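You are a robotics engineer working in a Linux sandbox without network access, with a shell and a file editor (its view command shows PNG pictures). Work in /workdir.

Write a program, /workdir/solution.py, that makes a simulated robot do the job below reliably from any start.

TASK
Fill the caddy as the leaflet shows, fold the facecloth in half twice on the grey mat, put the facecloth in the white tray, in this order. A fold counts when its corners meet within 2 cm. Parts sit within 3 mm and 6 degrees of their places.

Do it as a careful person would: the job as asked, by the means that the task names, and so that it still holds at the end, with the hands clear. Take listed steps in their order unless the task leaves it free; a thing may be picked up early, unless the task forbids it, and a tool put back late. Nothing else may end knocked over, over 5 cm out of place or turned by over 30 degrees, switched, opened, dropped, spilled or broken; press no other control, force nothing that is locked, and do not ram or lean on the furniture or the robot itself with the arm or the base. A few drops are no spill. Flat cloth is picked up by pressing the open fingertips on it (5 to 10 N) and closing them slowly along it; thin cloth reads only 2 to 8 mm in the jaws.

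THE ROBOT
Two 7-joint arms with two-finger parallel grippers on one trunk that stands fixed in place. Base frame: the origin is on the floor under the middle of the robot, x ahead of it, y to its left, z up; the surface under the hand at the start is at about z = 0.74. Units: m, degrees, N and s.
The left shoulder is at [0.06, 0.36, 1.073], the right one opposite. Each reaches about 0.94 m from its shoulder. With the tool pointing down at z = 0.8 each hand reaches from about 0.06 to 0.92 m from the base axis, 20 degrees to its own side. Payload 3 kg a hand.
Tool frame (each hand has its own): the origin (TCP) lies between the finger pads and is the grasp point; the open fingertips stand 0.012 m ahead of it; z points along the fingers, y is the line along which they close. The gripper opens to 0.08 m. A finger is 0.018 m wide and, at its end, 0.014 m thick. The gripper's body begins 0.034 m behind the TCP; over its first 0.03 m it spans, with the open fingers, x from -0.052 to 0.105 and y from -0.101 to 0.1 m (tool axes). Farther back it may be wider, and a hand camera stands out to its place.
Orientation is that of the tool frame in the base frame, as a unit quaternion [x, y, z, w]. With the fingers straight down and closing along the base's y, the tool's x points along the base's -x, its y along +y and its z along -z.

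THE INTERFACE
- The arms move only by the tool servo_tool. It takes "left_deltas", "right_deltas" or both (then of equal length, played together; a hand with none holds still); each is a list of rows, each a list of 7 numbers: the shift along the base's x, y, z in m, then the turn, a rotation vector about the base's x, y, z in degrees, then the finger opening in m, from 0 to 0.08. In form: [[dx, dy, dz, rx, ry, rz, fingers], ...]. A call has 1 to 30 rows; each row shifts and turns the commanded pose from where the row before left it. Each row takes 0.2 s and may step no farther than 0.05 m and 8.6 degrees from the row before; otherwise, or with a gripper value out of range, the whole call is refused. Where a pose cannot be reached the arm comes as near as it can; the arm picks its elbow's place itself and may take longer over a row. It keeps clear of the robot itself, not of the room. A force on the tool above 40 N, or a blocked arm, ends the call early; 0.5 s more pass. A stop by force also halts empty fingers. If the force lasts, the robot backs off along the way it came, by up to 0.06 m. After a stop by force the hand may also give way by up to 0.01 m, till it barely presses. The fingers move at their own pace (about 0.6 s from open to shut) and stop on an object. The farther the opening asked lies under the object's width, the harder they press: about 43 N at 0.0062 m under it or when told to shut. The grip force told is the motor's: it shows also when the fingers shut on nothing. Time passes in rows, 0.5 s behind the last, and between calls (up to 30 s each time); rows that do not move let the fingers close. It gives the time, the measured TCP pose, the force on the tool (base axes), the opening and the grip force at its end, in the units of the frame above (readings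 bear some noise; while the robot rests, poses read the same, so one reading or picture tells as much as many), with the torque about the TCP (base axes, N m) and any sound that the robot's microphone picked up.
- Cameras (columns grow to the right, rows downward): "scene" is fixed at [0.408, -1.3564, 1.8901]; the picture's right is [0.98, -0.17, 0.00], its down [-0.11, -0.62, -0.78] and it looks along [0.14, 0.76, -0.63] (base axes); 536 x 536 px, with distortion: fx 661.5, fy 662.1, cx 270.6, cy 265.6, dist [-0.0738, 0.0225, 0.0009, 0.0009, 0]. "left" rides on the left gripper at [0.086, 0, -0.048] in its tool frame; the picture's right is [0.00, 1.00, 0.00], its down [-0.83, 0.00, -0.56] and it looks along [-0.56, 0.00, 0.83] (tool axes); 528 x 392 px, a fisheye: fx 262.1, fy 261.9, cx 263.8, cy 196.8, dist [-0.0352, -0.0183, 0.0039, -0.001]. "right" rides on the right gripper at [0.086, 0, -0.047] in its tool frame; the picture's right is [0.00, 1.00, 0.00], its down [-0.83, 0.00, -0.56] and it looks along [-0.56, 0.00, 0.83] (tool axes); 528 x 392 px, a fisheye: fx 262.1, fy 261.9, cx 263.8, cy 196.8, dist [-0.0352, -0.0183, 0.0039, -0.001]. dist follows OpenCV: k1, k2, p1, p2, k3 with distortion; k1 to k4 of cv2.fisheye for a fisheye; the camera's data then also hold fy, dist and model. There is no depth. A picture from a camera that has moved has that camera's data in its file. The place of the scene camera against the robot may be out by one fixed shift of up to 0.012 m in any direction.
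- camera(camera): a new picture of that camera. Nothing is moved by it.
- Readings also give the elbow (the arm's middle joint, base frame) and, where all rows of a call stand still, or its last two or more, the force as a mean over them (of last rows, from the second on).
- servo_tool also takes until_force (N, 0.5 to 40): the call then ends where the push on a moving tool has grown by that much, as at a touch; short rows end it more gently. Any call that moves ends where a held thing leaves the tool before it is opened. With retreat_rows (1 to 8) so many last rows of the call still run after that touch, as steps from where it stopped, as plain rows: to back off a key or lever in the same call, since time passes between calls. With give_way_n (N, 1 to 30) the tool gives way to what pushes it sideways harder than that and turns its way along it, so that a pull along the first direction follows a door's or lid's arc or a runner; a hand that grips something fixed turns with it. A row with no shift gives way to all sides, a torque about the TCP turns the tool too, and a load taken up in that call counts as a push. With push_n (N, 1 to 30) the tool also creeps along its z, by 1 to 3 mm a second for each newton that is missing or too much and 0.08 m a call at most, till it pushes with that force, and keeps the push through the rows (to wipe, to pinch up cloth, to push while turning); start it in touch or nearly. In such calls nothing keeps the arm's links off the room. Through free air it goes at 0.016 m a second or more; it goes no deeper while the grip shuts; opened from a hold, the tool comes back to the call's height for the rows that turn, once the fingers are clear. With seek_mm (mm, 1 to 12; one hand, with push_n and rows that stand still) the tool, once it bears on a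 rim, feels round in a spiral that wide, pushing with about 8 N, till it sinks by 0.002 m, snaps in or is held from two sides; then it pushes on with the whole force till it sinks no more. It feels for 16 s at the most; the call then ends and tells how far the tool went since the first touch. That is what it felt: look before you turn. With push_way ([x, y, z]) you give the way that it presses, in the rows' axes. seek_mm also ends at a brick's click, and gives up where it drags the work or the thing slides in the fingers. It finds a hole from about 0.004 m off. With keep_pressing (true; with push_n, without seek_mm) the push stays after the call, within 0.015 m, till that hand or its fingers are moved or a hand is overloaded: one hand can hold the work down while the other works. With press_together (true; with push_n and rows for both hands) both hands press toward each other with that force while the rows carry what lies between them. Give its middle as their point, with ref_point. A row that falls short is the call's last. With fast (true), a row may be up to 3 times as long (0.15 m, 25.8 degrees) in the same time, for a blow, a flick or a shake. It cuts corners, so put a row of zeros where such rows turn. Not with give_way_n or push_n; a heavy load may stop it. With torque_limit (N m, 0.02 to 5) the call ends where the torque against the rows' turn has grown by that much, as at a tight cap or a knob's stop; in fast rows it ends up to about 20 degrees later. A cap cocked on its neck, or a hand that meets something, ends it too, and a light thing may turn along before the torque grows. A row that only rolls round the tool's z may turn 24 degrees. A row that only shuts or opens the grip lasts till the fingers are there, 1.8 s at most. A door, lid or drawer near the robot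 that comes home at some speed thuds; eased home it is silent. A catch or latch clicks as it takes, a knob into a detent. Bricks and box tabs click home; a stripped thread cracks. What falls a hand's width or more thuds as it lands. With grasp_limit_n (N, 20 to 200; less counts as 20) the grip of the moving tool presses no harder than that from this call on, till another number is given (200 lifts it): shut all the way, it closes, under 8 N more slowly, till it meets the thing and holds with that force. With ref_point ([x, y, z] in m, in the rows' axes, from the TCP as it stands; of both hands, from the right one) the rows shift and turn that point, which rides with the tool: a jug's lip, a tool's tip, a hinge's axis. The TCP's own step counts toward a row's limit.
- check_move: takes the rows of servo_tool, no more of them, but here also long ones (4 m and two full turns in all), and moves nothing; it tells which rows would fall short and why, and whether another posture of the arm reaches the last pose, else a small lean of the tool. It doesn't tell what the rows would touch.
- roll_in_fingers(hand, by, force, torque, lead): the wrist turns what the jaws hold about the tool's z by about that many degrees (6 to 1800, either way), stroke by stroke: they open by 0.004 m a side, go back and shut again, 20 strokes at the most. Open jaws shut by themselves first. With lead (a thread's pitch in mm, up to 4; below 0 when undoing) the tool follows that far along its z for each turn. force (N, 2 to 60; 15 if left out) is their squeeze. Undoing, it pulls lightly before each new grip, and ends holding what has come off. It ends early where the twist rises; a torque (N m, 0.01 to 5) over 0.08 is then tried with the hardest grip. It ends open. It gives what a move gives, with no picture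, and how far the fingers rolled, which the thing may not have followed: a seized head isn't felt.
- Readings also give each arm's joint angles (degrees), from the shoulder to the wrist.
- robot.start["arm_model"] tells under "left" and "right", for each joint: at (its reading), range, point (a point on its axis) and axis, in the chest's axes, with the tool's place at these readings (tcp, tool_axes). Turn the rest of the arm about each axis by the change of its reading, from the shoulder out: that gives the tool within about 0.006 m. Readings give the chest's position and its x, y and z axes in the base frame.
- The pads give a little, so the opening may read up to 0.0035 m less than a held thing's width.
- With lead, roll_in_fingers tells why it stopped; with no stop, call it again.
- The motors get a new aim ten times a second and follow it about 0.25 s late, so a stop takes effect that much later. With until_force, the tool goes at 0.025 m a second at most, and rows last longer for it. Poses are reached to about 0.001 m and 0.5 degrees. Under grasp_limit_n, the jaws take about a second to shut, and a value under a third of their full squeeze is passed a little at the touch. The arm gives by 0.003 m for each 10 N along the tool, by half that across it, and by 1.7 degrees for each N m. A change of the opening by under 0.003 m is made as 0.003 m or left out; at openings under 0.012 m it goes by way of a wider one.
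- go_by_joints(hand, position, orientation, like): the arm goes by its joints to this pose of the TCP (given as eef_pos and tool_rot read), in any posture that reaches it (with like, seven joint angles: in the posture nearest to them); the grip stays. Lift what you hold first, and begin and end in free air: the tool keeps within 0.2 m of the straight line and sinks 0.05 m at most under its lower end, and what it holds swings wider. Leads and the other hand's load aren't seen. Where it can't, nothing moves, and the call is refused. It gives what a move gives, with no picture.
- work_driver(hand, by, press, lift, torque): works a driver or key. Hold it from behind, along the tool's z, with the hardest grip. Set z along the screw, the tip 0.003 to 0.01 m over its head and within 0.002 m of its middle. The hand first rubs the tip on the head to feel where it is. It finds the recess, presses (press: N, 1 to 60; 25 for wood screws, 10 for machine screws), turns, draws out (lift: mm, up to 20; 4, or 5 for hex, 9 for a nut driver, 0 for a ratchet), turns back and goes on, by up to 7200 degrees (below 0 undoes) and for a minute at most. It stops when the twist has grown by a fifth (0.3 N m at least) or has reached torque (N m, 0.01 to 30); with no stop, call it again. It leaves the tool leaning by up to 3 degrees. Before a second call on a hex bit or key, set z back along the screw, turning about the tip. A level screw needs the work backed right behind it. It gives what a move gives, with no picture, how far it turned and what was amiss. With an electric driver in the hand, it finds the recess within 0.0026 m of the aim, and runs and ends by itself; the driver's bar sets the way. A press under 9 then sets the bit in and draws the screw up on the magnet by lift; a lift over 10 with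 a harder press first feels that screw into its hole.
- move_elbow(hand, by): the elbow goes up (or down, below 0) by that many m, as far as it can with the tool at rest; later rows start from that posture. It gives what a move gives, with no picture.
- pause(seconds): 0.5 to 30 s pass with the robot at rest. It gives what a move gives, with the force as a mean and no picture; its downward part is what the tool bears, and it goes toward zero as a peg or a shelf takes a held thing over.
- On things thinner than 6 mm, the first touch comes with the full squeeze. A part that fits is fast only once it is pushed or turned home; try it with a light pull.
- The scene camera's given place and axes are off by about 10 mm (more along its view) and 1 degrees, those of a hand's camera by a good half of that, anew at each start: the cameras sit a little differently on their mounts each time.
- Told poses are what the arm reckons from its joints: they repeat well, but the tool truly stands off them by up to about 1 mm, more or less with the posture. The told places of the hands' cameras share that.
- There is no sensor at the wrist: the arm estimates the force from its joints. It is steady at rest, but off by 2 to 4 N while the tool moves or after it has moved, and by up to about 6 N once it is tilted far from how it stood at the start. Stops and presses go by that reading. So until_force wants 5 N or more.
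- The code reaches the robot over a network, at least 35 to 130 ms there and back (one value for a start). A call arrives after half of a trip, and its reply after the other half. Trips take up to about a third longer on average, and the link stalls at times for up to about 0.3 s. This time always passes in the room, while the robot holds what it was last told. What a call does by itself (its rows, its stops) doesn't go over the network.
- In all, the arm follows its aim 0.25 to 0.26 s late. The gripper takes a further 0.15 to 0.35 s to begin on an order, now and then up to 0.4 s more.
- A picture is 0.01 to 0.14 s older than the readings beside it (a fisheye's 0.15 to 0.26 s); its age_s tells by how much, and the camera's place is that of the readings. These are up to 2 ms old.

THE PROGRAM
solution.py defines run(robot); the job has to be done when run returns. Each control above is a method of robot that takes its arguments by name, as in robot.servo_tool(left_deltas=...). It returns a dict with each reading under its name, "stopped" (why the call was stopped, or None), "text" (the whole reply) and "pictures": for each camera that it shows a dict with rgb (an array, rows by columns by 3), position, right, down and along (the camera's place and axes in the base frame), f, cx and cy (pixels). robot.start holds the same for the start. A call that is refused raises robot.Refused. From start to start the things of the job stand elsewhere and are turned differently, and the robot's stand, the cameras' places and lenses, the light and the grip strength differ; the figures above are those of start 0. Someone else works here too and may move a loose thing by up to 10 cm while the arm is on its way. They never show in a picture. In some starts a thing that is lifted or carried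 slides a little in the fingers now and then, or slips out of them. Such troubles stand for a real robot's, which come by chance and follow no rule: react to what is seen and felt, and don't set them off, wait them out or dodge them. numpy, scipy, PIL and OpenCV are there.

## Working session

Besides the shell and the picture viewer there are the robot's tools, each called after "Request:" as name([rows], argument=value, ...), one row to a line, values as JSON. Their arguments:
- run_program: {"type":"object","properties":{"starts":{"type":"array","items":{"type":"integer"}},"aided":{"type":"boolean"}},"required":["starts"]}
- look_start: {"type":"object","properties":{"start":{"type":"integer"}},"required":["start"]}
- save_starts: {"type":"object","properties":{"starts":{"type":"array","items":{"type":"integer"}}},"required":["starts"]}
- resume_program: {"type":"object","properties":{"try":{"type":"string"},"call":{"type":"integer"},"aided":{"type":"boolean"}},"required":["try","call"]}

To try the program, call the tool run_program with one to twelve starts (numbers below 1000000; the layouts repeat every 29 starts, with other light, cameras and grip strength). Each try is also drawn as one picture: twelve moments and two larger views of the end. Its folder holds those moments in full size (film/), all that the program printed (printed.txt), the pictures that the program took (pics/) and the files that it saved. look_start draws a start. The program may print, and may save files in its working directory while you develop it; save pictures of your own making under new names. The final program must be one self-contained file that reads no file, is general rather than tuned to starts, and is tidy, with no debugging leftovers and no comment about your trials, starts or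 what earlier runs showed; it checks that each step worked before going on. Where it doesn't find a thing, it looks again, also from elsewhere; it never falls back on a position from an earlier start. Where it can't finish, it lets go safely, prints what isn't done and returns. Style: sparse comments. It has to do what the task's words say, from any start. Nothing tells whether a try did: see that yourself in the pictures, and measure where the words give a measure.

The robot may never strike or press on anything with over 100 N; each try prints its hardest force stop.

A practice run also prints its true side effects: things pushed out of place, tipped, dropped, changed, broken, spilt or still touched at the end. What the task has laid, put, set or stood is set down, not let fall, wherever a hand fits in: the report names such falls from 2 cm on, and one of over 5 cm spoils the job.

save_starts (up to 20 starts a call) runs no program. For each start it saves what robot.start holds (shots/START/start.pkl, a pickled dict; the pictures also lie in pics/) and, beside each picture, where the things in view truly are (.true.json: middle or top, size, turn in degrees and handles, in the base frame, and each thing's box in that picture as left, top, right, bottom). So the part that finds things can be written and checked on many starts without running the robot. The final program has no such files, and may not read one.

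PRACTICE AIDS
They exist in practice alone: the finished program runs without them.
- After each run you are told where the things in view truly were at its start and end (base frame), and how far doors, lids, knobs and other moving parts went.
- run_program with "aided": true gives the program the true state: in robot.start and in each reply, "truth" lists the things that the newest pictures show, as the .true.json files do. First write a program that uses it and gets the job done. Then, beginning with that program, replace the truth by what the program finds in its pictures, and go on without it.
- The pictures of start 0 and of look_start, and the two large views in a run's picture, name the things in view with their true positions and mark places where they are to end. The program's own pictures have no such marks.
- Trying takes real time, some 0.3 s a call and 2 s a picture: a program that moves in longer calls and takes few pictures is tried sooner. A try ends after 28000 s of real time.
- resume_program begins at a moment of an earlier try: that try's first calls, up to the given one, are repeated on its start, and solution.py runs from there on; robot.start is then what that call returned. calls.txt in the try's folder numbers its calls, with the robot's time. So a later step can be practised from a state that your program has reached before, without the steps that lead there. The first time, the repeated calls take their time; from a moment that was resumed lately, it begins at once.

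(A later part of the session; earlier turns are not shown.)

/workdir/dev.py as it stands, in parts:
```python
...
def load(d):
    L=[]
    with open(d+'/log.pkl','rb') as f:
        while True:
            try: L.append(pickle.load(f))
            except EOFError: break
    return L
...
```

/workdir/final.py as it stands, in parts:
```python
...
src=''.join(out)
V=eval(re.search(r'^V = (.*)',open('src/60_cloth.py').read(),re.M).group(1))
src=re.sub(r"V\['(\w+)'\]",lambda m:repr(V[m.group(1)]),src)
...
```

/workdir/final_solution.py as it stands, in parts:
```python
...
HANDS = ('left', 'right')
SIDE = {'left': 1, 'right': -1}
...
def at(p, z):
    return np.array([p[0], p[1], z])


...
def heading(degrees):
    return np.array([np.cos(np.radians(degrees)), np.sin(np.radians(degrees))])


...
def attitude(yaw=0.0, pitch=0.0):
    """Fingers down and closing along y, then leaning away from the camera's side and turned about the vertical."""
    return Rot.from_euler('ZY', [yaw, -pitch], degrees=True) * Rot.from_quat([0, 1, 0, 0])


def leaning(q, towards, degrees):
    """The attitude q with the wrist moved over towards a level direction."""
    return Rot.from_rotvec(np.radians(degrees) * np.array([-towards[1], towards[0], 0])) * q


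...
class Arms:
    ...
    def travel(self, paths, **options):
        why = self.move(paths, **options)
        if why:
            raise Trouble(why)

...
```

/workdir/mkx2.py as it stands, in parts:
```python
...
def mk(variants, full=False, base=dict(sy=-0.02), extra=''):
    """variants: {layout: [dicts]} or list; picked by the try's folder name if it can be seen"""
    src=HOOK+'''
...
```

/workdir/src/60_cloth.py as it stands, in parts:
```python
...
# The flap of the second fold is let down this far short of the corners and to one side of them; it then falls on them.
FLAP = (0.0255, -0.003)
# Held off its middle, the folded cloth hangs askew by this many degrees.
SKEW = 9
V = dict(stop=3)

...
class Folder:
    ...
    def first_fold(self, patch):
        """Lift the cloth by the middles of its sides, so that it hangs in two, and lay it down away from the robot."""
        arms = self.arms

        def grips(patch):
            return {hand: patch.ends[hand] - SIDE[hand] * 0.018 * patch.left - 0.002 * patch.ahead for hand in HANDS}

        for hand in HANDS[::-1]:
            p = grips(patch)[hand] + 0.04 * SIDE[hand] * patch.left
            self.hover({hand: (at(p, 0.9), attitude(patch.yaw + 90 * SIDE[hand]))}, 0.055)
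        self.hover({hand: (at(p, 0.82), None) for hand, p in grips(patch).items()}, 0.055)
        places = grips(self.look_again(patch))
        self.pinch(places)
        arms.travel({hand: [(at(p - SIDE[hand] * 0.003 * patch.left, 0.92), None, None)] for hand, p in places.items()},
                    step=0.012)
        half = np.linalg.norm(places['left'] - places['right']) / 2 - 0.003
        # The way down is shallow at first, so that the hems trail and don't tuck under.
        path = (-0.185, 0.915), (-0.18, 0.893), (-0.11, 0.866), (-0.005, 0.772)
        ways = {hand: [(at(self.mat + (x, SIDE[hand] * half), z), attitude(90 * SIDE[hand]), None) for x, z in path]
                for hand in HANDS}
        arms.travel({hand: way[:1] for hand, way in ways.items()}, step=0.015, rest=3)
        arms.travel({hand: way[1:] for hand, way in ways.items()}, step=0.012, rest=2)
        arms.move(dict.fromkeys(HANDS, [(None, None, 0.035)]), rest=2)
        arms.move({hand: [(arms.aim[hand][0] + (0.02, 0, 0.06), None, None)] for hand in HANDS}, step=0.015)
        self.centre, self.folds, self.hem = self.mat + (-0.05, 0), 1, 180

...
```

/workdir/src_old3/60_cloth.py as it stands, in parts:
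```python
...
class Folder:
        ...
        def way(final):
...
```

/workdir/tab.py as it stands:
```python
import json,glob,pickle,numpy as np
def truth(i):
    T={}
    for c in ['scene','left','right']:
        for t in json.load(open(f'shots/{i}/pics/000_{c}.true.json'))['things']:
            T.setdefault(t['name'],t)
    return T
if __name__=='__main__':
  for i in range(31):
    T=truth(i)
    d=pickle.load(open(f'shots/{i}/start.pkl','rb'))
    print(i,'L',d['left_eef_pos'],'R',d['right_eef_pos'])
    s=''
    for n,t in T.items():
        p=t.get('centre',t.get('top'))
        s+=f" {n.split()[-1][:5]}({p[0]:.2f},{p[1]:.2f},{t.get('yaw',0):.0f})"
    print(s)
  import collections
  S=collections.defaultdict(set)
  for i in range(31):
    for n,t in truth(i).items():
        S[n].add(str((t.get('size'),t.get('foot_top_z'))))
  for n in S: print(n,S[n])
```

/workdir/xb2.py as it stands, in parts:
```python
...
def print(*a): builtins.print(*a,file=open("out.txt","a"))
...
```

Request:
run_program(starts=[413,432,433,434,435,436,437,438,439,440,441,443], aided=true)

```text
start 413: the program ran to its end; ended at 234 s after 104 calls; force stops 0; side effects: none; picture: runs/107_start413/film.png
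truly, at the start (base frame, m): manicure caddy middle [0.803, 0.163, 0.752], turned 81.0 degrees; hand mist bottle middle [0.731, 0.386, 0.783], turned -117.0 degrees; cotton pad jar middle [0.666, 0.211, 0.765], turned 91.0 degrees; buffer block middle [0.659, 0.341, 0.782], turned -15.0 degrees; hand balm tub middle [0.634, 0.101, 0.766], turned 119.0 degrees; finger bowl middle [0.569, 0.308, 0.757], turned 112.0 degrees; cuticle oil dropper middle [0.639, 0.275, 0.775], turned -141.0 degrees; scrubbing brush middle [0.569, 0.164, 0.752], turned -78.0 degrees; wooden jar lid middle [0.664, -0.465, 0.753], turned 122.0 degrees; facecloth middle [0.719, -0.202, 0.743], its own corners [[0.572, -0.046, 0.743], [0.573, -0.347, 0.743], [0.856, -0.352, 0.743], [0.856, -0.051, 0.744]], 100% lying open; grey mat top [0.695, -0.16, 0.74], turned -90.0 degrees; tray top [0.84, -0.488, 0.744], turned -106.0 degrees
truly, at the end (base frame, m): manicure caddy middle [0.803, 0.163, 0.752], turned 81.0 degrees; hand mist bottle middle [0.731, 0.386, 0.783], turned -117.0 degrees; cotton pad jar middle [0.666, 0.211, 0.765], turned 91.0 degrees; buffer block middle [0.659, 0.341, 0.782], turned -15.0 degrees; hand balm tub middle [0.634, 0.101, 0.766], turned 119.0 degrees; finger bowl middle [0.569, 0.308, 0.757], turned 112.0 degrees; cuticle oil dropper middle [0.639, 0.275, 0.775], turned -141.0 degrees; scrubbing brush middle [0.569, 0.164, 0.752], turned -78.0 degrees; wooden jar lid middle [0.664, -0.465, 0.753], turned 122.0 degrees; facecloth middle [0.836, -0.488, 0.756], its own corners [[0.737, -0.525, 0.752], [0.744, -0.517, 0.761], [0.755, -0.521, 0.766], [0.749, -0.526, 0.747]], 29% lying open; grey mat top [0.695, -0.16, 0.74], turned -90.0 degrees; tray top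 [0.84, -0.488, 0.744], turned -106.0 degrees; white tray middle [0.84, -0.488, 0.755], turned -106.0 degrees

start 432: the program ran to its end; ended at 231 s after 96 calls; force stops 0; side effects: none; picture: runs/107_start432/film.png
truly, at the start (base frame, m): manicure caddy middle [0.786, 0.294, 0.752], turned -79.0 degrees; hand mist bottle middle [0.732, 0.538, 0.783], turned 39.0 degrees; cotton pad jar middle [0.557, 0.544, 0.765], turned -1.0 degrees; buffer block middle [0.802, 0.465, 0.782], turned 175.0 degrees; hand balm tub middle [0.638, 0.218, 0.766], turned -101.0 degrees; finger bowl middle [0.587, 0.422, 0.757], turned 14.0 degrees; cuticle oil dropper middle [0.631, 0.272, 0.775], turned 3.0 degrees; scrubbing brush middle [0.56, 0.216, 0.752], turned -28.0 degrees; wooden jar lid middle [0.576, -0.387, 0.753], turned -124.0 degrees; facecloth middle [0.725, -0.005, 0.743], its own corners [[0.557, 0.127, 0.743], [0.602, -0.17, 0.743], [0.883, -0.133, 0.743], [0.838, 0.164, 0.744]], 100% lying open; grey mat top [0.695, -0.01, 0.74], turned -90.0 degrees; tray top [0.817, -0.364, 0.744], turned -71.0 degrees; white tray middle [0.817, -0.364, 0.755], turned -71.0 degrees
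truly, at the end (base frame, m): manicure caddy middle [0.786, 0.294, 0.752], turned -79.0 degrees; hand mist bottle middle [0.732, 0.538, 0.783], turned 39.0 degrees; cotton pad jar middle [0.557, 0.544, 0.765], turned -1.0 degrees; buffer block middle [0.802, 0.465, 0.782], turned 175.0 degrees; hand balm tub middle [0.638, 0.218, 0.766], turned -101.0 degrees; finger bowl middle [0.587, 0.422, 0.757], turned 14.0 degrees; cuticle oil dropper middle [0.631, 0.272, 0.775], turned 3.0 degrees; scrubbing brush middle [0.56, 0.216, 0.752], turned -28.0 degrees; wooden jar lid middle [0.576, -0.387, 0.753], turned -124.0 degrees; facecloth middle [0.817, -0.368, 0.756], its own corners [[0.76, -0.456, 0.753], [0.759, -0.449, 0.761], [0.771, -0.446, 0.765], [0.765, -0.447, 0.747]], 28% lying open; grey mat top [0.695, -0.01, 0.74], turned -90.0 degrees; tray top [0.817, -0.364, 0.744], turned -71.0 degrees; white tray middle [0.817, -0.364, 0.755], turned -71.0 degrees

start 433: the program ran to its end; ended at 227 s after 97 calls; force stops 0; side effects: none; picture: runs/107_start433/film.png
truly, at the start (base frame, m): manicure caddy middle [0.8, 0.335, 0.752], turned 77.0 degrees; hand mist bottle middle [0.633, 0.629, 0.783], turned 39.0 degrees; cotton pad jar middle [0.61, 0.367, 0.765], turned -2.0 degrees; buffer block middle [0.525, 0.371, 0.782], turned -5.0 degrees; hand balm tub middle [0.646, 0.292, 0.766], turned -33.0 degrees; finger bowl middle [0.565, 0.448, 0.757], turned -94.0 degrees; cuticle oil dropper middle [0.561, 0.595, 0.775], turned 171.0 degrees; scrubbing brush middle [0.563, 0.251, 0.752], turned 105.0 degrees; wooden jar lid middle [0.563, -0.192, 0.753], turned -153.0 degrees; facecloth middle [0.696, 0.039, 0.743],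 its own corners [[0.542, 0.189, 0.743], [0.556, -0.112, 0.743], [0.84, -0.106, 0.743], [0.826, 0.195, 0.744]], 100% lying open; grey mat top [0.695, 0.04, 0.74], turned -90.0 degrees; tray top [0.816, -0.249, 0.744], turned -89.0 degrees
truly, at the end (base frame, m): manicure caddy middle [0.8, 0.335, 0.752], turned 77.0 degrees; hand mist bottle middle [0.633, 0.629, 0.783], turned 39.0 degrees; cotton pad jar middle [0.61, 0.367, 0.765], turned -2.0 degrees; buffer block middle [0.525, 0.371, 0.782], turned -5.0 degrees; hand balm tub middle [0.646, 0.292, 0.766], turned -33.0 degrees; finger bowl middle [0.565, 0.448, 0.757], turned -94.0 degrees; cuticle oil dropper middle [0.561, 0.595, 0.775], turned 171.0 degrees; scrubbing brush middle [0.563, 0.251, 0.752], turned 105.0 degrees; wooden jar lid middle [0.563, -0.192, 0.753], turned -153.0 degrees; facecloth middle [0.814, -0.255, 0.758], its own corners [[0.729, -0.313, 0.752], [0.731, -0.308, 0.761], [0.745, -0.307, 0.766], [0.737, -0.304, 0.747]], 27% lying open; grey mat top [0.695, 0.04, 0.74], turned -90.0 degrees; tray top [0.816, -0.249, 0.744], turned -89.0 degrees; white tray middle [0.816, -0.249, 0.755], turned -89.0 degrees

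start 434: the program ran to its end; ended at 270 s after 114 calls; force stops 0; side effects: none; picture: runs/107_start434/film.png
truly, at the start (base frame, m): manicure caddy middle [0.809, 0.347, 0.752], turned -97.0 degrees; hand mist bottle middle [0.559, 0.354, 0.783], turned 108.0 degrees; cotton pad jar middle [0.652, 0.463, 0.765], turned -60.0 degrees; buffer block middle [0.605, 0.222, 0.782], turned 59.0 degrees; hand balm tub middle [0.725, 0.147, 0.766], turned 138.0 degrees; finger bowl middle [0.68, 0.302, 0.757], turned -3.0 degrees; cuticle oil dropper middle [0.569, 0.27, 0.775], turned 73.0 degrees; scrubbing brush middle [0.646, 0.144, 0.752], turned -155.0 degrees; wooden jar lid middle [0.554, -0.277, 0.753], turned -53.0 degrees; facecloth middle [0.714, -0.057, 0.743], its own corners [[0.565, 0.097, 0.743], [0.57, -0.204, 0.743], [0.853, -0.206, 0.743], [0.849, 0.095, 0.744]], 100% lying open; grey mat top [0.695, -0.06, 0.74], turned -90.0 degrees; tray top [0.788, -0.41, 0.744], turned -65.0 degrees
truly, at the end (base frame, m): manicure caddy middle [0.809, 0.347, 0.752], turned -97.0 degrees; hand mist bottle middle [0.559, 0.354, 0.783], turned 108.0 degrees; cotton pad jar middle [0.652, 0.463, 0.765], turned -60.0 degrees; buffer block middle [0.605, 0.222, 0.782], turned 59.0 degrees; hand balm tub middle [0.725, 0.147, 0.766], turned 138.0 degrees; finger bowl middle [0.68, 0.302, 0.757], turned -3.0 degrees; cuticle oil dropper middle [0.569, 0.27, 0.775], turned 73.0 degrees; scrubbing brush middle [0.646, 0.144, 0.752], turned -155.0 degrees; wooden jar lid middle [0.554, -0.277, 0.753], turned -53.0 degrees; facecloth middle [0.793, -0.413, 0.758], its own corners [[0.737, -0.495, 0.752], [0.735, -0.493, 0.76],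 [0.746, -0.489, 0.765], [0.739, -0.485, 0.747]], 27% lying open; grey mat top [0.695, -0.06, 0.74], turned -90.0 degrees; tray top [0.788, -0.41, 0.744], turned -65.0 degrees; white tray middle [0.788, -0.41, 0.755], turned -65.0 degrees

start 435: the program ran to its end; ended at 220 s after 96 calls; force stops 0; side effects: none; picture: runs/107_start435/film.png
truly, at the start (base frame, m): manicure caddy middle [0.792, 0.342, 0.752], turned 83.0 degrees; hand mist bottle middle [0.736, 0.498, 0.783], turned 88.0 degrees; cotton pad jar middle [0.603, 0.276, 0.765], turned -163.0 degrees; buffer block middle [0.83, 0.144, 0.782], turned -1.0 degrees; hand balm tub middle [0.605, 0.152, 0.766], turned -49.0 degrees; finger bowl middle [0.561, 0.355, 0.757], turned -81.0 degrees; cuticle oil dropper middle [0.676, 0.507, 0.775], turned 61.0 degrees; scrubbing brush middle [0.7, 0.133, 0.752], turned 173.0 degrees; wooden jar lid middle [0.529, -0.31, 0.753], turned 125.0 degrees; facecloth middle [0.693, -0.086, 0.743], its own corners [[0.53, 0.054, 0.743], [0.563, -0.246, 0.743], [0.845, -0.221, 0.743], [0.813, 0.078, 0.744]], 100% lying open; grey mat top [0.695, -0.06, 0.74], turned -90.0 degrees; tray top [0.736, -0.393, 0.744], turned -90.0 degrees; white tray middle [0.736, -0.393, 0.755], turned -90.0 degrees
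truly, at the end (base frame, m): manicure caddy middle [0.792, 0.342, 0.752], turned 83.0 degrees; hand mist bottle middle [0.736, 0.498, 0.783], turned 88.0 degrees; cotton pad jar middle [0.603, 0.276, 0.765], turned -163.0 degrees; buffer block middle [0.83, 0.144, 0.782], turned -1.0 degrees; hand balm tub middle [0.605, 0.152, 0.766], turned -49.0 degrees; finger bowl middle [0.561, 0.355, 0.757], turned -81.0 degrees; cuticle oil dropper middle [0.676, 0.507, 0.775], turned 61.0 degrees; scrubbing brush middle [0.7, 0.133, 0.752], turned 173.0 degrees; wooden jar lid middle [0.529, -0.31, 0.753], turned 125.0 degrees; facecloth middle [0.737, -0.395, 0.759], its own corners [[0.65, -0.45, 0.753], [0.655, -0.446, 0.76], [0.666, -0.445, 0.765], [0.656, -0.441, 0.747]], 26% lying open; grey mat top [0.695, -0.06, 0.74], turned -90.0 degrees; tray top [0.736, -0.393, 0.744], turned -90.0 degrees; white tray middle [0.736, -0.393, 0.755], turned -90.0 degrees

start 436: the program ran to its end; ended at 225 s after 96 calls; force stops 0; side effects: none; picture: runs/107_start436/film.png
truly, at the start (base frame, m): manicure caddy middle [0.786, 0.289, 0.752], turned -92.0 degrees; hand mist bottle middle [0.78, 0.509, 0.783], turned 40.0 degrees; cotton pad jar middle [0.666, 0.262, 0.765], turned -81.0 degrees; buffer block middle [0.603, 0.486, 0.782], turned 55.0 degrees; hand balm tub middle [0.664, 0.162, 0.766], turned -11.0 degrees; finger bowl middle [0.611, 0.36, 0.757], turned -122.0 degrees; cuticle oil dropper middle [0.556, 0.249, 0.775], turned -162.0 degrees; scrubbing brush middle [0.592, 0.165, 0.752], turned 128.0 degrees; wooden jar lid middle [0.55, -0.371, 0.753], turned 26.0 degrees; facecloth middle [0.721, -0.085, 0.743], its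 own corners [[0.601, 0.093, 0.743], [0.553, -0.205, 0.743], [0.832, -0.256, 0.743], [0.88, 0.041, 0.744]], 100% lying open; grey mat top [0.695, -0.06, 0.74], turned -90.0 degrees; tray top [0.704, -0.372, 0.744], turned -90.0 degrees; white tray middle [0.704, -0.372, 0.755], turned -90.0 degrees
truly, at the end (base frame, m): manicure caddy middle [0.786, 0.289, 0.752], turned -92.0 degrees; hand mist bottle middle [0.78, 0.509, 0.783], turned 40.0 degrees; cotton pad jar middle [0.666, 0.262, 0.765], turned -81.0 degrees; buffer block middle [0.603, 0.486, 0.782], turned 55.0 degrees; hand balm tub middle [0.664, 0.162, 0.766], turned -11.0 degrees; finger bowl middle [0.611, 0.36, 0.757], turned -122.0 degrees; cuticle oil dropper middle [0.556, 0.249, 0.775], turned -162.0 degrees; scrubbing brush middle [0.592, 0.165, 0.752], turned 128.0 degrees; wooden jar lid middle [0.55, -0.371, 0.753], turned 26.0 degrees; facecloth middle [0.704, -0.374, 0.756], its own corners [[0.619, -0.44, 0.753], [0.624, -0.432, 0.761], [0.636, -0.43, 0.765], [0.63, -0.434, 0.747]], 28% lying open; grey mat top [0.695, -0.06, 0.74], turned -90.0 degrees; tray top [0.704, -0.372, 0.744], turned -90.0 degrees; white tray middle [0.704, -0.372, 0.755], turned -90.0 degrees

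start 437: the program ran to its end; ended at 222 s after 96 calls; force stops 0; side effects: none; picture: runs/107_start437/film.png
truly, at the start (base frame, m): manicure caddy middle [0.775, 0.412, 0.752], turned 62.0 degrees; hand mist bottle middle [0.627, 0.426, 0.783], turned 10.0 degrees; cotton pad jar middle [0.586, 0.359, 0.765], turned -5.0 degrees; buffer block middle [0.601, 0.509, 0.782], turned 55.0 degrees; hand balm tub middle [0.724, 0.191, 0.766], turned -52.0 degrees; finger bowl middle [0.562, 0.438, 0.757], turned -94.0 degrees; cuticle oil dropper middle [0.627, 0.201, 0.775], turned 122.0 degrees; scrubbing brush middle [0.555, 0.226, 0.752], turned -67.0 degrees; wooden jar lid middle [0.563, -0.333, 0.753], turned -173.0 degrees; facecloth middle [0.698, -0.026, 0.743], its own corners [[0.56, 0.138, 0.743], [0.544, -0.163, 0.743], [0.827, -0.184, 0.743], [0.843, 0.117, 0.744]], 100% lying open; grey mat top [0.695, -0.01, 0.74], turned -90.0 degrees; tray top [0.72, -0.344, 0.744], turned -88.0 degrees; white tray middle [0.72, -0.344, 0.755], turned -88.0 degrees
truly, at the end (base frame, m): manicure caddy middle [0.775, 0.412, 0.752], turned 62.0 degrees; hand mist bottle middle [0.627, 0.426, 0.783], turned 10.0 degrees; cotton pad jar middle [0.586, 0.359, 0.765], turned -5.0 degrees; buffer block middle [0.601, 0.509, 0.782], turned 55.0 degrees; hand balm tub middle [0.724, 0.191, 0.766], turned -52.0 degrees; finger bowl middle [0.562, 0.438, 0.757], turned -94.0 degrees; cuticle oil dropper middle [0.627, 0.201, 0.775], turned 122.0 degrees; scrubbing brush middle [0.555, 0.226, 0.752], turned -67.0 degrees; wooden jar lid middle [0.563, -0.333, 0.753], turned -173.0 degrees; facecloth middle [0.723, -0.35, 0.758],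 its own corners [[0.638, -0.407, 0.752], [0.639, -0.403, 0.76], [0.652, -0.404, 0.765], [0.646, -0.398, 0.747]], 27% lying open; grey mat top [0.695, -0.01, 0.74], turned -90.0 degrees; tray top [0.72, -0.344, 0.744], turned -88.0 degrees; white tray middle [0.72, -0.344, 0.755], turned -88.0 degrees

start 438: the program ran to its end; ended at 225 s after 96 calls; force stops 0; side effects: none; picture: runs/107_start438/film.png
truly, at the start (base frame, m): manicure caddy middle [0.776, 0.211, 0.752], turned -96.0 degrees; hand mist bottle middle [0.568, 0.383, 0.783], turned 156.0 degrees; cotton pad jar middle [0.571, 0.227, 0.765], turned 38.0 degrees; buffer block middle [0.747, 0.382, 0.782], turned 96.0 degrees; hand balm tub middle [0.645, 0.261, 0.766], turned 168.0 degrees; finger bowl middle [0.561, 0.314, 0.757], turned -100.0 degrees; cuticle oil dropper middle [0.657, 0.135, 0.775], turned 173.0 degrees; scrubbing brush middle [0.562, 0.109, 0.752], turned -53.0 degrees; wooden jar lid middle [0.581, -0.396, 0.753], turned -5.0 degrees; facecloth middle [0.739, -0.105, 0.743], its own corners [[0.591, 0.05, 0.743], [0.594, -0.252, 0.743], [0.878, -0.254, 0.743], [0.874, 0.047, 0.744]], 100% lying open; grey mat top [0.695, -0.11, 0.74], turned -90.0 degrees; tray top [0.822, -0.437, 0.744], turned -79.0 degrees; white tray middle [0.822, -0.437, 0.755], turned -79.0 degrees
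truly, at the end (base frame, m): manicure caddy middle [0.776, 0.211, 0.752], turned -96.0 degrees; hand mist bottle middle [0.568, 0.383, 0.783], turned 156.0 degrees; cotton pad jar middle [0.571, 0.227, 0.765], turned 38.0 degrees; buffer block middle [0.747, 0.382, 0.782], turned 96.0 degrees; hand balm tub middle [0.645, 0.261, 0.766], turned 168.0 degrees; finger bowl middle [0.561, 0.314, 0.757], turned -100.0 degrees; cuticle oil dropper middle [0.657, 0.135, 0.775], turned 173.0 degrees; scrubbing brush middle [0.562, 0.109, 0.752], turned -53.0 degrees; wooden jar lid middle [0.581, -0.396, 0.753], turned -5.0 degrees; facecloth middle [0.821, -0.44, 0.756], its own corners [[0.751, -0.516, 0.753], [0.75, -0.511, 0.761], [0.762, -0.507, 0.765], [0.757, -0.51, 0.747]], 27% lying open; grey mat top [0.695, -0.11, 0.74], turned -90.0 degrees; tray top [0.822, -0.437, 0.744], turned -79.0 degrees; white tray middle [0.822, -0.437, 0.755], turned -79.0 degrees

start 439: the program ran to its end; ended at 230 s after 96 calls; force stops 0; side effects: none; picture: runs/107_start439/film.png
truly, at the start (base frame, m): manicure caddy middle [0.838, 0.264, 0.752], turned -82.0 degrees; hand mist bottle middle [0.747, 0.463, 0.783], turned -152.0 degrees; cotton pad jar middle [0.683, 0.312, 0.765], turned -131.0 degrees; buffer block middle [0.675, 0.214, 0.782], turned -89.0 degrees; hand balm tub middle [0.672, 0.156, 0.766], turned -79.0 degrees; finger bowl middle [0.633, 0.425, 0.757], turned -60.0 degrees; cuticle oil dropper middle [0.595, 0.354, 0.775], turned -76.0 degrees; scrubbing brush middle [0.604, 0.239, 0.752], turned 94.0 degrees; wooden jar lid middle [0.675, -0.409, 0.753], turned -178.0 degrees; facecloth middle [0.73, -0.085,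 0.743], its own corners [[0.572, 0.06, 0.743], [0.594, -0.24, 0.743], [0.878, -0.225, 0.743], [0.856, 0.075, 0.744]], 100% lying open; grey mat top [0.745, -0.06, 0.74], turned -90.0 degrees; tray top [0.892, -0.377, 0.744], turned -60.0 degrees
truly, at the end (base frame, m): manicure caddy middle [0.838, 0.264, 0.752], turned -82.0 degrees; hand mist bottle middle [0.747, 0.463, 0.783], turned -152.0 degrees; cotton pad jar middle [0.683, 0.312, 0.765], turned -131.0 degrees; buffer block middle [0.675, 0.214, 0.782], turned -89.0 degrees; hand balm tub middle [0.672, 0.156, 0.766], turned -79.0 degrees; finger bowl middle [0.633, 0.425, 0.757], turned -60.0 degrees; scrubbing brush middle [0.604, 0.239, 0.752], turned 94.0 degrees; wooden jar lid middle [0.675, -0.409, 0.753], turned -178.0 degrees; facecloth middle [0.896, -0.382, 0.759], its own corners [[0.85, -0.472, 0.752], [0.845, -0.469, 0.76], [0.855, -0.461, 0.764], [0.854, -0.46, 0.747]], 27% lying open; grey mat top [0.745, -0.06, 0.74], turned -90.0 degrees; tray top [0.892, -0.377, 0.744], turned -60.0 degrees; white tray middle [0.892, -0.377, 0.755], turned -60.0 degrees

start 440: the program ran to its end; ended at 236 s after 97 calls; force stops 0; side effects: none; picture: runs/107_start440/film.png
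truly, at the start (base frame, m): manicure caddy middle [0.818, 0.366, 0.752], turned -85.0 degrees; hand mist bottle middle [0.643, 0.298, 0.783], turned 116.0 degrees; cotton pad jar middle [0.635, 0.431, 0.765], turned -77.0 degrees; buffer block middle [0.594, 0.527, 0.782], turned -106.0 degrees; hand balm tub middle [0.557, 0.369, 0.766], turned -144.0 degrees; finger bowl middle [0.58, 0.612, 0.757], turned 117.0 degrees; cuticle oil dropper middle [0.561, 0.285, 0.775], turned 55.0 degrees; scrubbing brush middle [0.808, 0.573, 0.752], turned -81.0 degrees; wooden jar lid middle [0.584, -0.189, 0.753], turned -175.0 degrees; facecloth middle [0.741, 0.045, 0.743], its own corners [[0.599, 0.205, 0.743], [0.59, -0.096, 0.743], [0.873, -0.11, 0.743], [0.882, 0.191, 0.744]], 100% lying open; grey mat top [0.695, 0.04, 0.74], turned -90.0 degrees; tray top [0.77, -0.32, 0.744], turned -68.0 degrees; white tray middle [0.77, -0.32, 0.755], turned -68.0 degrees
truly, at the end (base frame, m): manicure caddy middle [0.818, 0.366, 0.752], turned -85.0 degrees; hand mist bottle middle [0.643, 0.298, 0.783], turned 116.0 degrees; cotton pad jar middle [0.635, 0.431, 0.765], turned -77.0 degrees; buffer block middle [0.594, 0.527, 0.782], turned -106.0 degrees; hand balm tub middle [0.557, 0.369, 0.766], turned -144.0 degrees; finger bowl middle [0.58, 0.612, 0.757], turned 117.0 degrees; cuticle oil dropper middle [0.561, 0.285, 0.775], turned 55.0 degrees; scrubbing brush middle [0.808, 0.573, 0.752], turned -81.0 degrees; wooden jar lid middle [0.584, -0.189, 0.753], turned -175.0 degrees; facecloth middle [0.765, -0.323, 0.756], its own corners [[0.713, -0.413, 0.753], [0.712, -0.409, 0.761], [0.724, -0.404, 0.765], [0.715, -0.405, 0.747]], 27% lying open; grey mat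 top [0.695, 0.04, 0.74], turned -90.0 degrees; tray top [0.77, -0.32, 0.744], turned -68.0 degrees; white tray middle [0.77, -0.32, 0.755], turned -68.0 degrees

start 441: the program ran to its end; ended at 220 s after 96 calls; force stops 0; side effects: none; picture: runs/107_start441/film.png
truly, at the start (base frame, m): manicure caddy middle [0.817, 0.246, 0.752], turned 96.0 degrees; hand mist bottle middle [0.557, 0.423, 0.783], turned -73.0 degrees; cotton pad jar middle [0.642, 0.456, 0.765], turned -67.0 degrees; buffer block middle [0.561, 0.195, 0.782], turned 16.0 degrees; hand balm tub middle [0.639, 0.175, 0.766], turned -47.0 degrees; finger bowl middle [0.556, 0.359, 0.757], turned -94.0 degrees; cuticle oil dropper middle [0.563, 0.243, 0.775], turned -127.0 degrees; scrubbing brush middle [0.671, 0.304, 0.752], turned -159.0 degrees; wooden jar lid middle [0.616, -0.26, 0.753], turned 85.0 degrees; facecloth middle [0.72, -0.08, 0.743], its own corners [[0.592, 0.092, 0.743], [0.558, -0.207, 0.743], [0.838, -0.246, 0.743], [0.873, 0.053, 0.744]], 100% lying open; grey mat top [0.695, -0.06, 0.74], turned -90.0 degrees; tray top [0.763, -0.36, 0.744], turned -92.0 degrees; white tray middle [0.763, -0.36, 0.755], turned -92.0 degrees
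truly, at the end (base frame, m): manicure caddy middle [0.817, 0.246, 0.752], turned 96.0 degrees; hand mist bottle middle [0.557, 0.423, 0.783], turned -73.0 degrees; cotton pad jar middle [0.642, 0.456, 0.765], turned -67.0 degrees; buffer block middle [0.561, 0.195, 0.782], turned 16.0 degrees; hand balm tub middle [0.639, 0.175, 0.766], turned -47.0 degrees; finger bowl middle [0.556, 0.359, 0.757], turned -94.0 degrees; cuticle oil dropper middle [0.563, 0.243, 0.775], turned -127.0 degrees; scrubbing brush middle [0.671, 0.304, 0.752], turned -159.0 degrees; wooden jar lid middle [0.616, -0.26, 0.753], turned 85.0 degrees; facecloth middle [0.761, -0.362, 0.756], its own corners [[0.676, -0.42, 0.753], [0.674, -0.414, 0.761], [0.685, -0.412, 0.766], [0.684, -0.415, 0.747]], 28% lying open; grey mat top [0.695, -0.06, 0.74], turned -90.0 degrees; tray top [0.763, -0.36, 0.744], turned -92.0 degrees; white tray middle [0.763, -0.36, 0.755], turned -92.0 degrees

start 443: the program ran to its end; ended at 258 s after 114 calls; force stops 0; side effects: none; picture: runs/107_start443/film.png
truly, at the start (base frame, m): manicure caddy middle [0.851, 0.355, 0.752], turned -78.0 degrees; hand mist bottle middle [0.731, 0.537, 0.783], turned -128.0 degrees; cotton pad jar middle [0.716, 0.238, 0.765], turned -171.0 degrees; buffer block middle [0.628, 0.626, 0.782], turned -117.0 degrees; hand balm tub middle [0.609, 0.256, 0.766], turned 68.0 degrees; finger bowl middle [0.656, 0.474, 0.757], turned 172.0 degrees; cuticle oil dropper middle [0.727, 0.598, 0.775], turned -133.0 degrees; scrubbing brush middle [0.678, 0.39, 0.752], turned -16.0 degrees; wooden jar lid middle [0.637, -0.191, 0.753], turned -89.0 degrees; facecloth middle [0.721, 0.045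, 0.743], its own corners [[0.565, 0.192, 0.743], [0.584, -0.108, 0.743], [0.867, -0.097, 0.743], [0.849, 0.203, 0.744]], 100% lying open; grey mat top [0.745, 0.04, 0.74], turned -90.0 degrees; tray top [0.823, -0.294, 0.744], turned -107.0 degrees; white tray middle [0.823, -0.294, 0.755], turned -107.0 degrees
truly, at the end (base frame, m): manicure caddy middle [0.851, 0.355, 0.752], turned -78.0 degrees; hand mist bottle middle [0.731, 0.537, 0.783], turned -128.0 degrees; cotton pad jar middle [0.716, 0.238, 0.765], turned -171.0 degrees; buffer block middle [0.628, 0.626, 0.782], turned -117.0 degrees; hand balm tub middle [0.609, 0.256, 0.766], turned 68.0 degrees; finger bowl middle [0.656, 0.474, 0.757], turned 172.0 degrees; cuticle oil dropper middle [0.727, 0.598, 0.775], turned -133.0 degrees; scrubbing brush middle [0.678, 0.39, 0.752], turned -16.0 degrees; wooden jar lid middle [0.637, -0.191, 0.753], turned -89.0 degrees; facecloth middle [0.822, -0.297, 0.758], its own corners [[0.724, -0.326, 0.752], [0.726, -0.324, 0.761], [0.738, -0.328, 0.765], [0.735, -0.319, 0.747]], 27% lying open; grey mat top [0.745, 0.04, 0.74], turned -90.0 degrees; tray top [0.823, -0.294, 0.744], turned -107.0 degrees; white tray middle [0.823, -0.294, 0.755], turned -107.0 degrees
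```

```bash
cd /workdir && python3 sd.py 107; python3 sd.py 98
```

```text
413  L-11,3 R-2,3 L3,10 R-1,2 op5.2 =(-10,3)(-7,4)(-6,-8)M12 t72 =(-9,8)(-6,13)(-6,7)M15 t66 =(-9,7)(-5,12)(-5,4)M13 t66 op9.7
    TRAY(-1,4) =(-4,12)(6,8)(7,-4)M18 t74
432  L-13,3 R-4,3 L2,12 R1,4 op4.9 =(-12,3)(-9,7)(-8,-3)M12 t73 =(-11,6)(-10,12)(-10,6)M16 t71 op9.2
    TRAY(4,1) =(-8,7)(-1,6)(0,-6)M15 t74
433  L-13,4 R-5,4 L3,12 R1,6 op5.2 =(-13,5)(-10,10)(-5,-2)M14 t74 =(-12,6)(-9,13)(-6,6)M16 t73 op9.8
    TRAY(3,-3) =(-10,7)(-5,5)(-2,-8)M17 t83
434  L-13,4 R-5,3 L4,11 R1,5 op4.8 =(-11,5)(-12,10)(-10,1)M16 t71 =(-10,6)(-12,12)(-11,6)M17 t71 op9.5
    TRAY(9,3) =(-9,4)(-7,6)(-5,-6)M12 t80
435  L-13,4 R-5,3 L4,13 R1,6 op4.7 =(-13,5)(-12,9)(-8,-2)M14 t73 =(-11,6)(-11,11)(-8,3)M16 t69 op9.0
    TRAY(5,3) =(-10,5)(-5,0)(-3,-10)M17 t81
436  L-13,3 R-5,4 L3,13 R1,6 op5.5 =(-13,3)(-10,6)(-7,-5)M13 t74 =(-12,9)(-9,15)(-5,9)M17 t70 op9.7
    TRAY(3,0) =(-7,11)(2,6)(4,-6)M20 t73
437  L-13,4 R-4,2 L3,13 R1,4 op5.5 =(-13,3)(-10,9)(-9,-2)M14 t74 =(-12,6)(-11,12)(-11,3)M16 t71 op10.0
    TRAY(6,-1) =(-10,7)(-6,6)(-5,-7)M14 t82
438  L-13,4 R-6,3 L4,13 R2,6 op5.1 =(-12,4)(-12,8)(-8,-3)M15 t75 =(-11,6)(-12,11)(-9,2)M16 t71 op9.5
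    TRAY(2,2) =(-6,6)(0,7)(3,-5)M14 t72
439  L-13,3 R-7,3 L3,13 R1,7 op5.1 =(-13,4)(-10,13)(-5,3)M16 t75 =(-12,4)(-9,16)(-6,7)M19 t72 op9.5
    TRAY(8,1) =(-10,8)(-5,12)(-1,-1)M13 t80
440  L-13,3 R-5,2 L2,13 R1,5 op5.5 =(-13,3)(-14,7)(-12,-5)M16 t72 =(-12,6)(-14,11)(-13,3)M18 t71 op10.5
    TRAY(-3,1) =(-7,4)(-3,4)(-2,-9)M14 t74
441  L-13,4 R-6,4 L4,12 R1,6 op5.7 =(-12,5)(-12,10)(-8,0)M16 t72 =(-11,6)(-12,12)(-9,6)M17 t71 op10.4
    TRAY(2,0) =(-6,7)(-1,10)(3,-1)M12 t72
443  L-12,4 R-5,3 L3,12 R1,5 op5.3 =(-12,5)(-12,10)(-9,-1)M15 t73 =(-12,7)(-14,13)(-11,6)M19 t71 op9.6
    TRAY(5,1) =(-11,7)(-8,6)(-7,-7)M14 t81
2001  L-11,3 R-3,3 L2,10 R1,4 op5.1 =(-10,4)(-9,6)(-6,-4)M11 t71 =(-10,7)(-10,12)(-8,6)M16 t70 op9.5
    TRAY(4,1) =(-6,6)(-1,6)(2,-5)M13 t72
2002 
2003  L-12,4 R-4,3 L3,12 R0,4 op5.3 =(-12,4)(-9,9)(-8,-2)M13 t73 =(-11,6)(-11,11)(-10,4)M16 t72 op9.9
    TRAY(-1,-3) =(-5,9)(1,8)(2,-5)M16 t73
2004  L-12,4 R-5,3 L3,11 R1,6 op5.4 =(-11,5)(-11,8)(-7,-3)M13 t73 =(-10,6)(-11,10)(-9,3)M15 t70 op10.2
    TRAY(6,2) =(-7,6)(-2,6)(2,-7)M16 t73
2005  L-13,4 R-4,3 L3,13 R0,5 op5.3 =(-13,4)(-10,11)(-8,0)M15 t74 =(-12,5)(-11,13)(-8,4)M17 t72 op9.5
    TRAY(9,3) =(-9,7)(-5,8)(-1,-6)M16 t82
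2006  L-14,3 R-5,3 L2,14 R2,5 op5.1 =(-14,4)(-13,6)(-10,-5)M14 t75 =(-14,6)(-15,11)(-12,4)M19 t70 op9.6
    TRAY(3,2) =(-10,5)(-7,2)(-5,-11)M17 t75
2007  L-13,4 R-6,4 L4,12 R2,7 op5.5 =(-12,5)(-13,9)(-8,-2)M15 t72 =(-12,6)(-13,12)(-10,6)M18 t71 op9.7
    TRAY(1,3) =(-7,8)(-2,9)(2,-3)M14 t72
2008  L-10,3 R-4,4 L4,10 R0,4 op5.1 =(-9,4)(-9,7)(-6,-4)M11 t73 =(-10,9)(-8,15)(-4,10)M17 t70 op9.7
    TRAY(2,1) =(-3,12)(6,12)(8,-1)M17 t73
2009  L-13,3 R-3,2 L2,12 R0,3 op5.0 =(-12,3)(-11,11)(-9,0)M16 t73 =(-11,5)(-12,13)(-11,6)M18 t72 op9.2
    TRAY(5,5) =(-10,9)(-7,10)(-5,-4)M14 t78
2010  L-12,4 R-5,2 L4,12 R1,5 op5.2 =(-11,4)(-11,7)(-6,-5)M13 t73 =(-11,6)(-11,12)(-8,4)M16 t68 op9.9
    TRAY(3,0) =(-8,7)(-3,6)(0,-6)M16 t72
2011  L-14,5 R-6,4 L4,13 R3,7 op5.6 =(-14,5)(-13,9)(-9,-2)M16 t72 =(-12,7)(-13,12)(-9,5)M18 t71 op10.6
    TRAY(8,1) =(-9,8)(-6,7)(-2,-6)M15 t83
2012  L-13,4 R-6,3 L3,12 R2,6 op5.0 =(-12,4)(-10,8)(-6,-4)M12 t73 =(-12,6)(-9,12)(-8,6)M15 t69 op8.9
    TRAY(1,-2) =(-8,8)(-2,6)(-1,-7)M16 t72
```

```bash
cd /workdir && cat > d3.py <<'E'
import glob,sys,pickle,numpy as np,itertools
def M(c): return max(np.linalg.norm(a-b) for a in c for b in c)
for r in sys.argv[1:]:
  rows=[]
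  for d in sorted(glob.glob(f'runs/{int(r):03d}_*'),key=lambda d:int(d.split('start')[1])):
    try: L=pickle.load(open(d+'/log.pkl','rb'))
    except Exception as e: continue
    cs=[]
    for e in L:
        for t in (e.get('truth') or []):
            if t['name']=='facecloth' and 'own_corners' in t:
                c=np.array(t['own_corners'])*1000
                if M(c[:,:2])<30 and (not cs or abs(c-cs[-1]).max()>1e-9): cs.append(c)
    if not cs: continue
    # first resting state after the fold: smallest top z among those within 3 mm of the first's base
    base=[c for c in cs if np.linalg.norm(c[3]-cs[0][3])<4]
    m=base[-1]; t=cs[-1]
    f=lambda c:'z%s xy%.0f 3d%.1f [23:%.0f 02:%.0f 13:%.0f]'%(np.round(c[:,2]-c[3,2]).astype(int)[:3],M(c[:,:2]),M(c),np.linalg.norm(c[2]-c[3]),np.linalg.norm(c[0]-c[2]),np.linalg.norm(c[1]-c[3]))
    print(d[5:],'MAT',f(m),' TRAY',f(t))
E
python3 d3.py 107 98 104
```

```text
Traceback (most recent call last):
  File "/workdir/d3.py", line 10, in <module>
    for t in (e.get('truth') or []):
              ^^^^^
AttributeError: 'str' object has no attribute 'get'
```

```bash
cd /workdir && python3 -c "
import pickle
L=pickle.load(open('runs/107_start432/log.pkl','rb')); print(type(L), list(L)[:10] if isinstance(L,dict) else len(L))
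for k,v in L.items(): print(k,type(v),len(v))
"; cat fl3.py | head -30
```

```text
<class 'dict'> ['tag', 'thing', 'n', 'cam', 'pic', 'st', 'truth', 'eye', 'things', 'hold']
tag <class 'str'> 12
thing <class 'str'> 0
import glob,re,sys,numpy as np
import importlib.util
sp=importlib.util.spec_from_file_location('S','good_099.py'); S=importlib.util.module_from_spec(sp); sp.loader.exec_module(S)
from tab import truth
def arr(l): return np.array(eval(l[l.index('[['):l.index(']]')+2]),float)
out=[]
for r in sys.argv[1:]:
  for d in sorted(glob.glob(f'runs/{int(r):03d}_*')):
    F=eval(re.search(r'^FLAP = (.*)',open(d+'/solution.py').read(),re.M).group(1))
    L=open(d+'/out.txt').read().split('\n')
    k=[i for i,l in enumerate(L) if '%% clamp 1' in l]
    if not k: continue
    k=k[-1]; s=int(d.split('start')[1])
    P=arr([l for l in L[:k] if ' outline 1' in l][-1]); T=arr([l for l in L[:k] if ' ## 1' in l][-1]); C=arr(L[k])
    m=[l for l in L[k:] if ' ## 2' in l]
    if not m: continue
    M=arr(m[0]); tcp=T[0]-C[0,:2]
    o=(M-M[3])[1:3,0].mean()
    end=np.array([P[3,0]-42,tcp[1],774])/1000
    lean=next((a for a in range(25) if S.spare_reach('right',end,S.level(0,a))>0.006),25)
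    out.append((o,'%s L%d mat%s y%.0f lean %d yaw %.1f len %d %d w %d %d c0-c3 %s c1-c2 %s depth %s z %s op %s nearerr %.1f %.1f far %.1f moved %s %s'%(d[5:8]+'_'+str(s),s%29,truth(s%29)['grey mat']['top'][:2] if 'grey mat' in truth(s%29) else '',tcp[1],lean,S.Patch(P/1000).yaw,T[0,0]-T[1,0],T[3,0]-T[2,0],P[0,1]-P[1,1],P[3,1]-P[2,1],(T[0]-T[3]).astype(int),(T[1]-T[2]).astype(int),C[1:3,0].astype(int),C[1:3,2].astype(int),L[k].split()[-4],P[0,0]-T[1,0],P[1,0]-T[1,0],P[3,0]-T[0,0],(M[0]-T[0]).astype(int),(M[3]-T[3]).astype(int))))
for o,l in sorted(out): print('%.1f'%o,l)Traceback (most recent call last):
  File "<string>", line 4, in <module>
    for k,v in L.items(): print(k,type(v),len(v))
                                          ~~~^^^
TypeError: object of type 'int' has no len()
```

```bash
cd /workdir && python3 - <<'E'
s=open('d3.py').read()
s=s.replace("""    try: L=pickle.load(open(d+'/log.pkl','rb'))
    except Exception as e: continue
""","""    L=[]
    try:
        fh=open(d+'/log.pkl','rb')
        while True: L.append(pickle.load(fh))
    except Exception as e: pass
""")
open('d3.py','w').write(s)
E
python3 d3.py 107 98 104
```

```text
107_start413 MAT z[ 6 14 18] xy12 3d20.6 [23:21 02:17 13:16]  TRAY z[ 5 14 19] xy18 3d23.2 [23:21 02:23 13:17]
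107_start432 MAT z[ 5 14 18] xy12 3d20.1 [23:20 02:15 13:18]  TRAY z[ 6 14 18] xy15 3d19.1 [23:19 02:19 13:15]
107_start433 MAT z[ 5 14 18] xy14 3d19.4 [23:19 02:16 13:19]  TRAY z[ 5 14 19] xy17 3d22.1 [23:21 02:22 13:16]
107_start434 MAT z[ 5 13 18] xy16 3d20.6 [23:21 02:14 13:20]  TRAY z[ 5 13 18] xy12 3d19.7 [23:20 02:17 13:16]
107_start435 MAT z[ 5 14 18] xy14 3d20.1 [23:20 02:15 13:20]  TRAY z[ 6 13 18] xy17 3d21.0 [23:21 02:21 13:14]
107_start436 MAT z[ 5 14 18] xy13 3d19.9 [23:20 02:16 13:18]  TRAY z[ 6 14 18] xy20 3d23.1 [23:19 02:23 13:15]
107_start437 MAT z[ 5 13 18] xy14 3d20.3 [23:20 02:14 13:19]  TRAY z[ 5 13 18] xy14 3d19.9 [23:20 02:19 13:16]
107_start438 MAT z[ 5 14 19] xy15 3d21.0 [23:21 02:16 13:20]  TRAY z[ 6 14 18] xy14 3d18.9 [23:19 02:19 13:16]
107_start439 MAT z[ 5 13 18] xy16 3d20.8 [23:19 02:15 13:21]  TRAY z[ 5 13 17] xy13 3d18.2 [23:17 02:17 13:18]
107_start440 MAT z[ 5 13 18] xy16 3d22.4 [23:22 02:15 13:21]  TRAY z[ 6 14 18] xy14 3d20.1 [23:20 02:19 13:15]
107_start441 MAT z[ 5 14 19] xy16 3d21.1 [23:21 02:15 13:21]  TRAY z[ 6 14 19] xy12 3d19.3 [23:19 02:18 13:17]
107_start443 MAT z[ 5 14 18] xy15 3d20.7 [23:20 02:14 13:21]  TRAY z[ 5 14 18] xy14 3d20.3 [23:20 02:19 13:17]
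098_start2001 MAT z[ 6 14 18] xy11 3d19.4 [23:19 02:14 13:18]  TRAY z[ 6 14 19] xy13 3d19.7 [23:20 02:19 13:15]
098_start2003 MAT z[ 5 14 18] xy13 3d19.9 [23:20 02:15 13:19]  TRAY z[ 6 14 19] xy16 3d20.3 [23:20 02:20 13:16]
098_start2004 MAT z[ 6 14 18] xy13 3d19.5 [23:20 02:14 13:19]  TRAY z[ 6 14 18] xy16 3d19.8 [23:19 02:20 13:15]
098_start2005 MAT z[ 5 13 18] xy15 3d19.7 [23:20 02:14 13:20]  TRAY z[ 5 14 17] xy16 3d19.7 [23:18 02:20 13:17]
098_start2006 MAT z[ 5 14 18] xy14 3d21.4 [23:21 02:16 13:20]  TRAY z[ 6 14 18] xy17 3d21.7 [23:22 02:21 13:16]
098_start2007 MAT z[ 5 14 19] xy15 3d20.7 [23:21 02:16 13:21]  TRAY z[ 6 14 18] xy14 3d18.8 [23:18 02:19 13:17]
098_start2008 MAT z[ 6 14 18] xy11 3d19.4 [23:19 02:15 13:18]  TRAY z[ 5 14 18] xy17 3d21.2 [23:20 02:21 13:19]
098_start2009 MAT z[ 5 13 19] xy16 3d21.0 [23:21 02:15 13:20]  TRAY z[ 5 13 18] xy14 3d19.0 [23:19 02:18 13:18]
098_start2010 MAT z[ 5 14 18] xy13 3d19.6 [23:20 02:16 13:19]  TRAY z[ 6 14 18] xy16 3d19.7 [23:19 02:20 13:15]
098_start2011 MAT z[ 5 13 18] xy16 3d20.7 [23:20 02:16 13:21]  TRAY z[ 5 14 18] xy15 3d19.9 [23:19 02:20 13:17]
098_start2012 MAT z[ 5 14 18] xy12 3d19.4 [23:19 02:16 13:19]  TRAY z[ 6 14 18] xy16 3d20.4 [23:19 02:20 13:15]
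104_start409 MAT z[ 6 13 14] xy29 3d29.7 [23:16 02:30 13:21]  TRAY z[ 6 13 14] xy29 3d29.7 [23:16 02:30 13:21]
104_start413 MAT z[ 6 14 18] xy13 3d19.8 [23:20 02:18 13:15]  TRAY z[ 6 14 18] xy13 3d19.8 [23:20 02:18 13:15]
104_start415 MAT z[ 6 14 19] xy14 3d20.7 [23:21 02:19 13:15]  TRAY z[ 6 14 19] xy14 3d20.7 [23:21 02:19 13:15]
104_start422 MAT z[ 4 10 17] xy25 3d25.3 [23:19 02:20 13:11]  TRAY z[ 4 10 17] xy25 3d25.3 [23:19 02:20 13:11]
104_start423 MAT z[ 6 14 18] xy18 3d22.3 [23:22 02:22 13:15]  TRAY z[ 6 14 18] xy18 3d22.3 [23:22 02:22 13:15]
104_start425 MAT z[ 6 14 19] xy17 3d22.5 [23:23 02:22 13:17]  TRAY z[ 6 14 19] xy17 3d22.5 [23:23 02:22 13:17]
104_start3010 MAT z[ 4 12 18] xy29 3d29.5 [23:26 02:18 13:18]  TRAY z[ 4 12 18] xy29 3d29.5 [23:26 02:18 13:18]
```

```bash
cd /workdir && grep -n "def leaning" -A6 src/*.py; grep -n "def attitude" -A6 src/*.py; cp -r src src_old8; python3 - <<'E'
s=open('src/60_cloth.py').read()
s=s.replace("FLAP = (0.0255, -0.003)","FLAP = (0.025, -0.003)")
open('src/60_cloth.py','w').write(s); open('src_old8/60_cloth.py','w').write(s)
old=s[s.index("        path = (-0.185, 0.915)"):s.index("        arms.travel({hand: way[:1]")]
new='''        path = (-0.185, 0.915), (-0.18, 0.893), (-0.11, 0.866), (-0.005, 0.772)
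        ways = {hand: [(at(self.mat + (x, SIDE[hand] * half), z), leaning(attitude(90 * SIDE[hand]), heading(0), lean), None) for (x, z), lean in zip(path, V['ln'])]
                for hand in HANDS}
'''
s=s.replace(old,new).replace("V = dict(stop=3)","V = dict(stop=3, ln=(0,0,0,0))")
open('src/60_cloth.py','w').write(s)
from mkx2 import mk
v=[(45,45,45,0),(45,45,45,20),(30,30,30,0),(60,60,60,0),(-25,-25,-25,0),(0,0,45,20)]
mk({444+i:dict(ln=v[i%6]) for i in range(12)},base=dict(stop=1,quit=1,n=6))
E
```

```text
src/30_arms.py:12:def leaning(q, towards, degrees):
src/30_arms.py-13-    """The attitude q with the wrist moved over towards a level direction."""
src/30_arms.py-14-    return Rot.from_rotvec(np.radians(degrees) * np.array([-towards[1], towards[0], 0])) * q
src/30_arms.py-15-
src/30_arms.py-16-
src/30_arms.py-17-def shoulder(hand):
src/30_arms.py-18-    return np.array([0.06, 0.36 * SIDE[hand], 1.073])
src/30_arms.py:7:def attitude(yaw=0.0, pitch=0.0):
src/30_arms.py-8-    """Fingers down and closing along y, then leaning away from the camera's side and turned about the vertical."""
src/30_arms.py-9-    return Rot.from_euler('ZY', [yaw, -pitch], degrees=True) * Rot.from_quat([0, 1, 0, 0])
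src/30_arms.py-10-
src/30_arms.py-11-
src/30_arms.py-12-def leaning(q, towards, degrees):
src/30_arms.py-13-    """The attitude q with the wrist moved over towards a level direction."""
```

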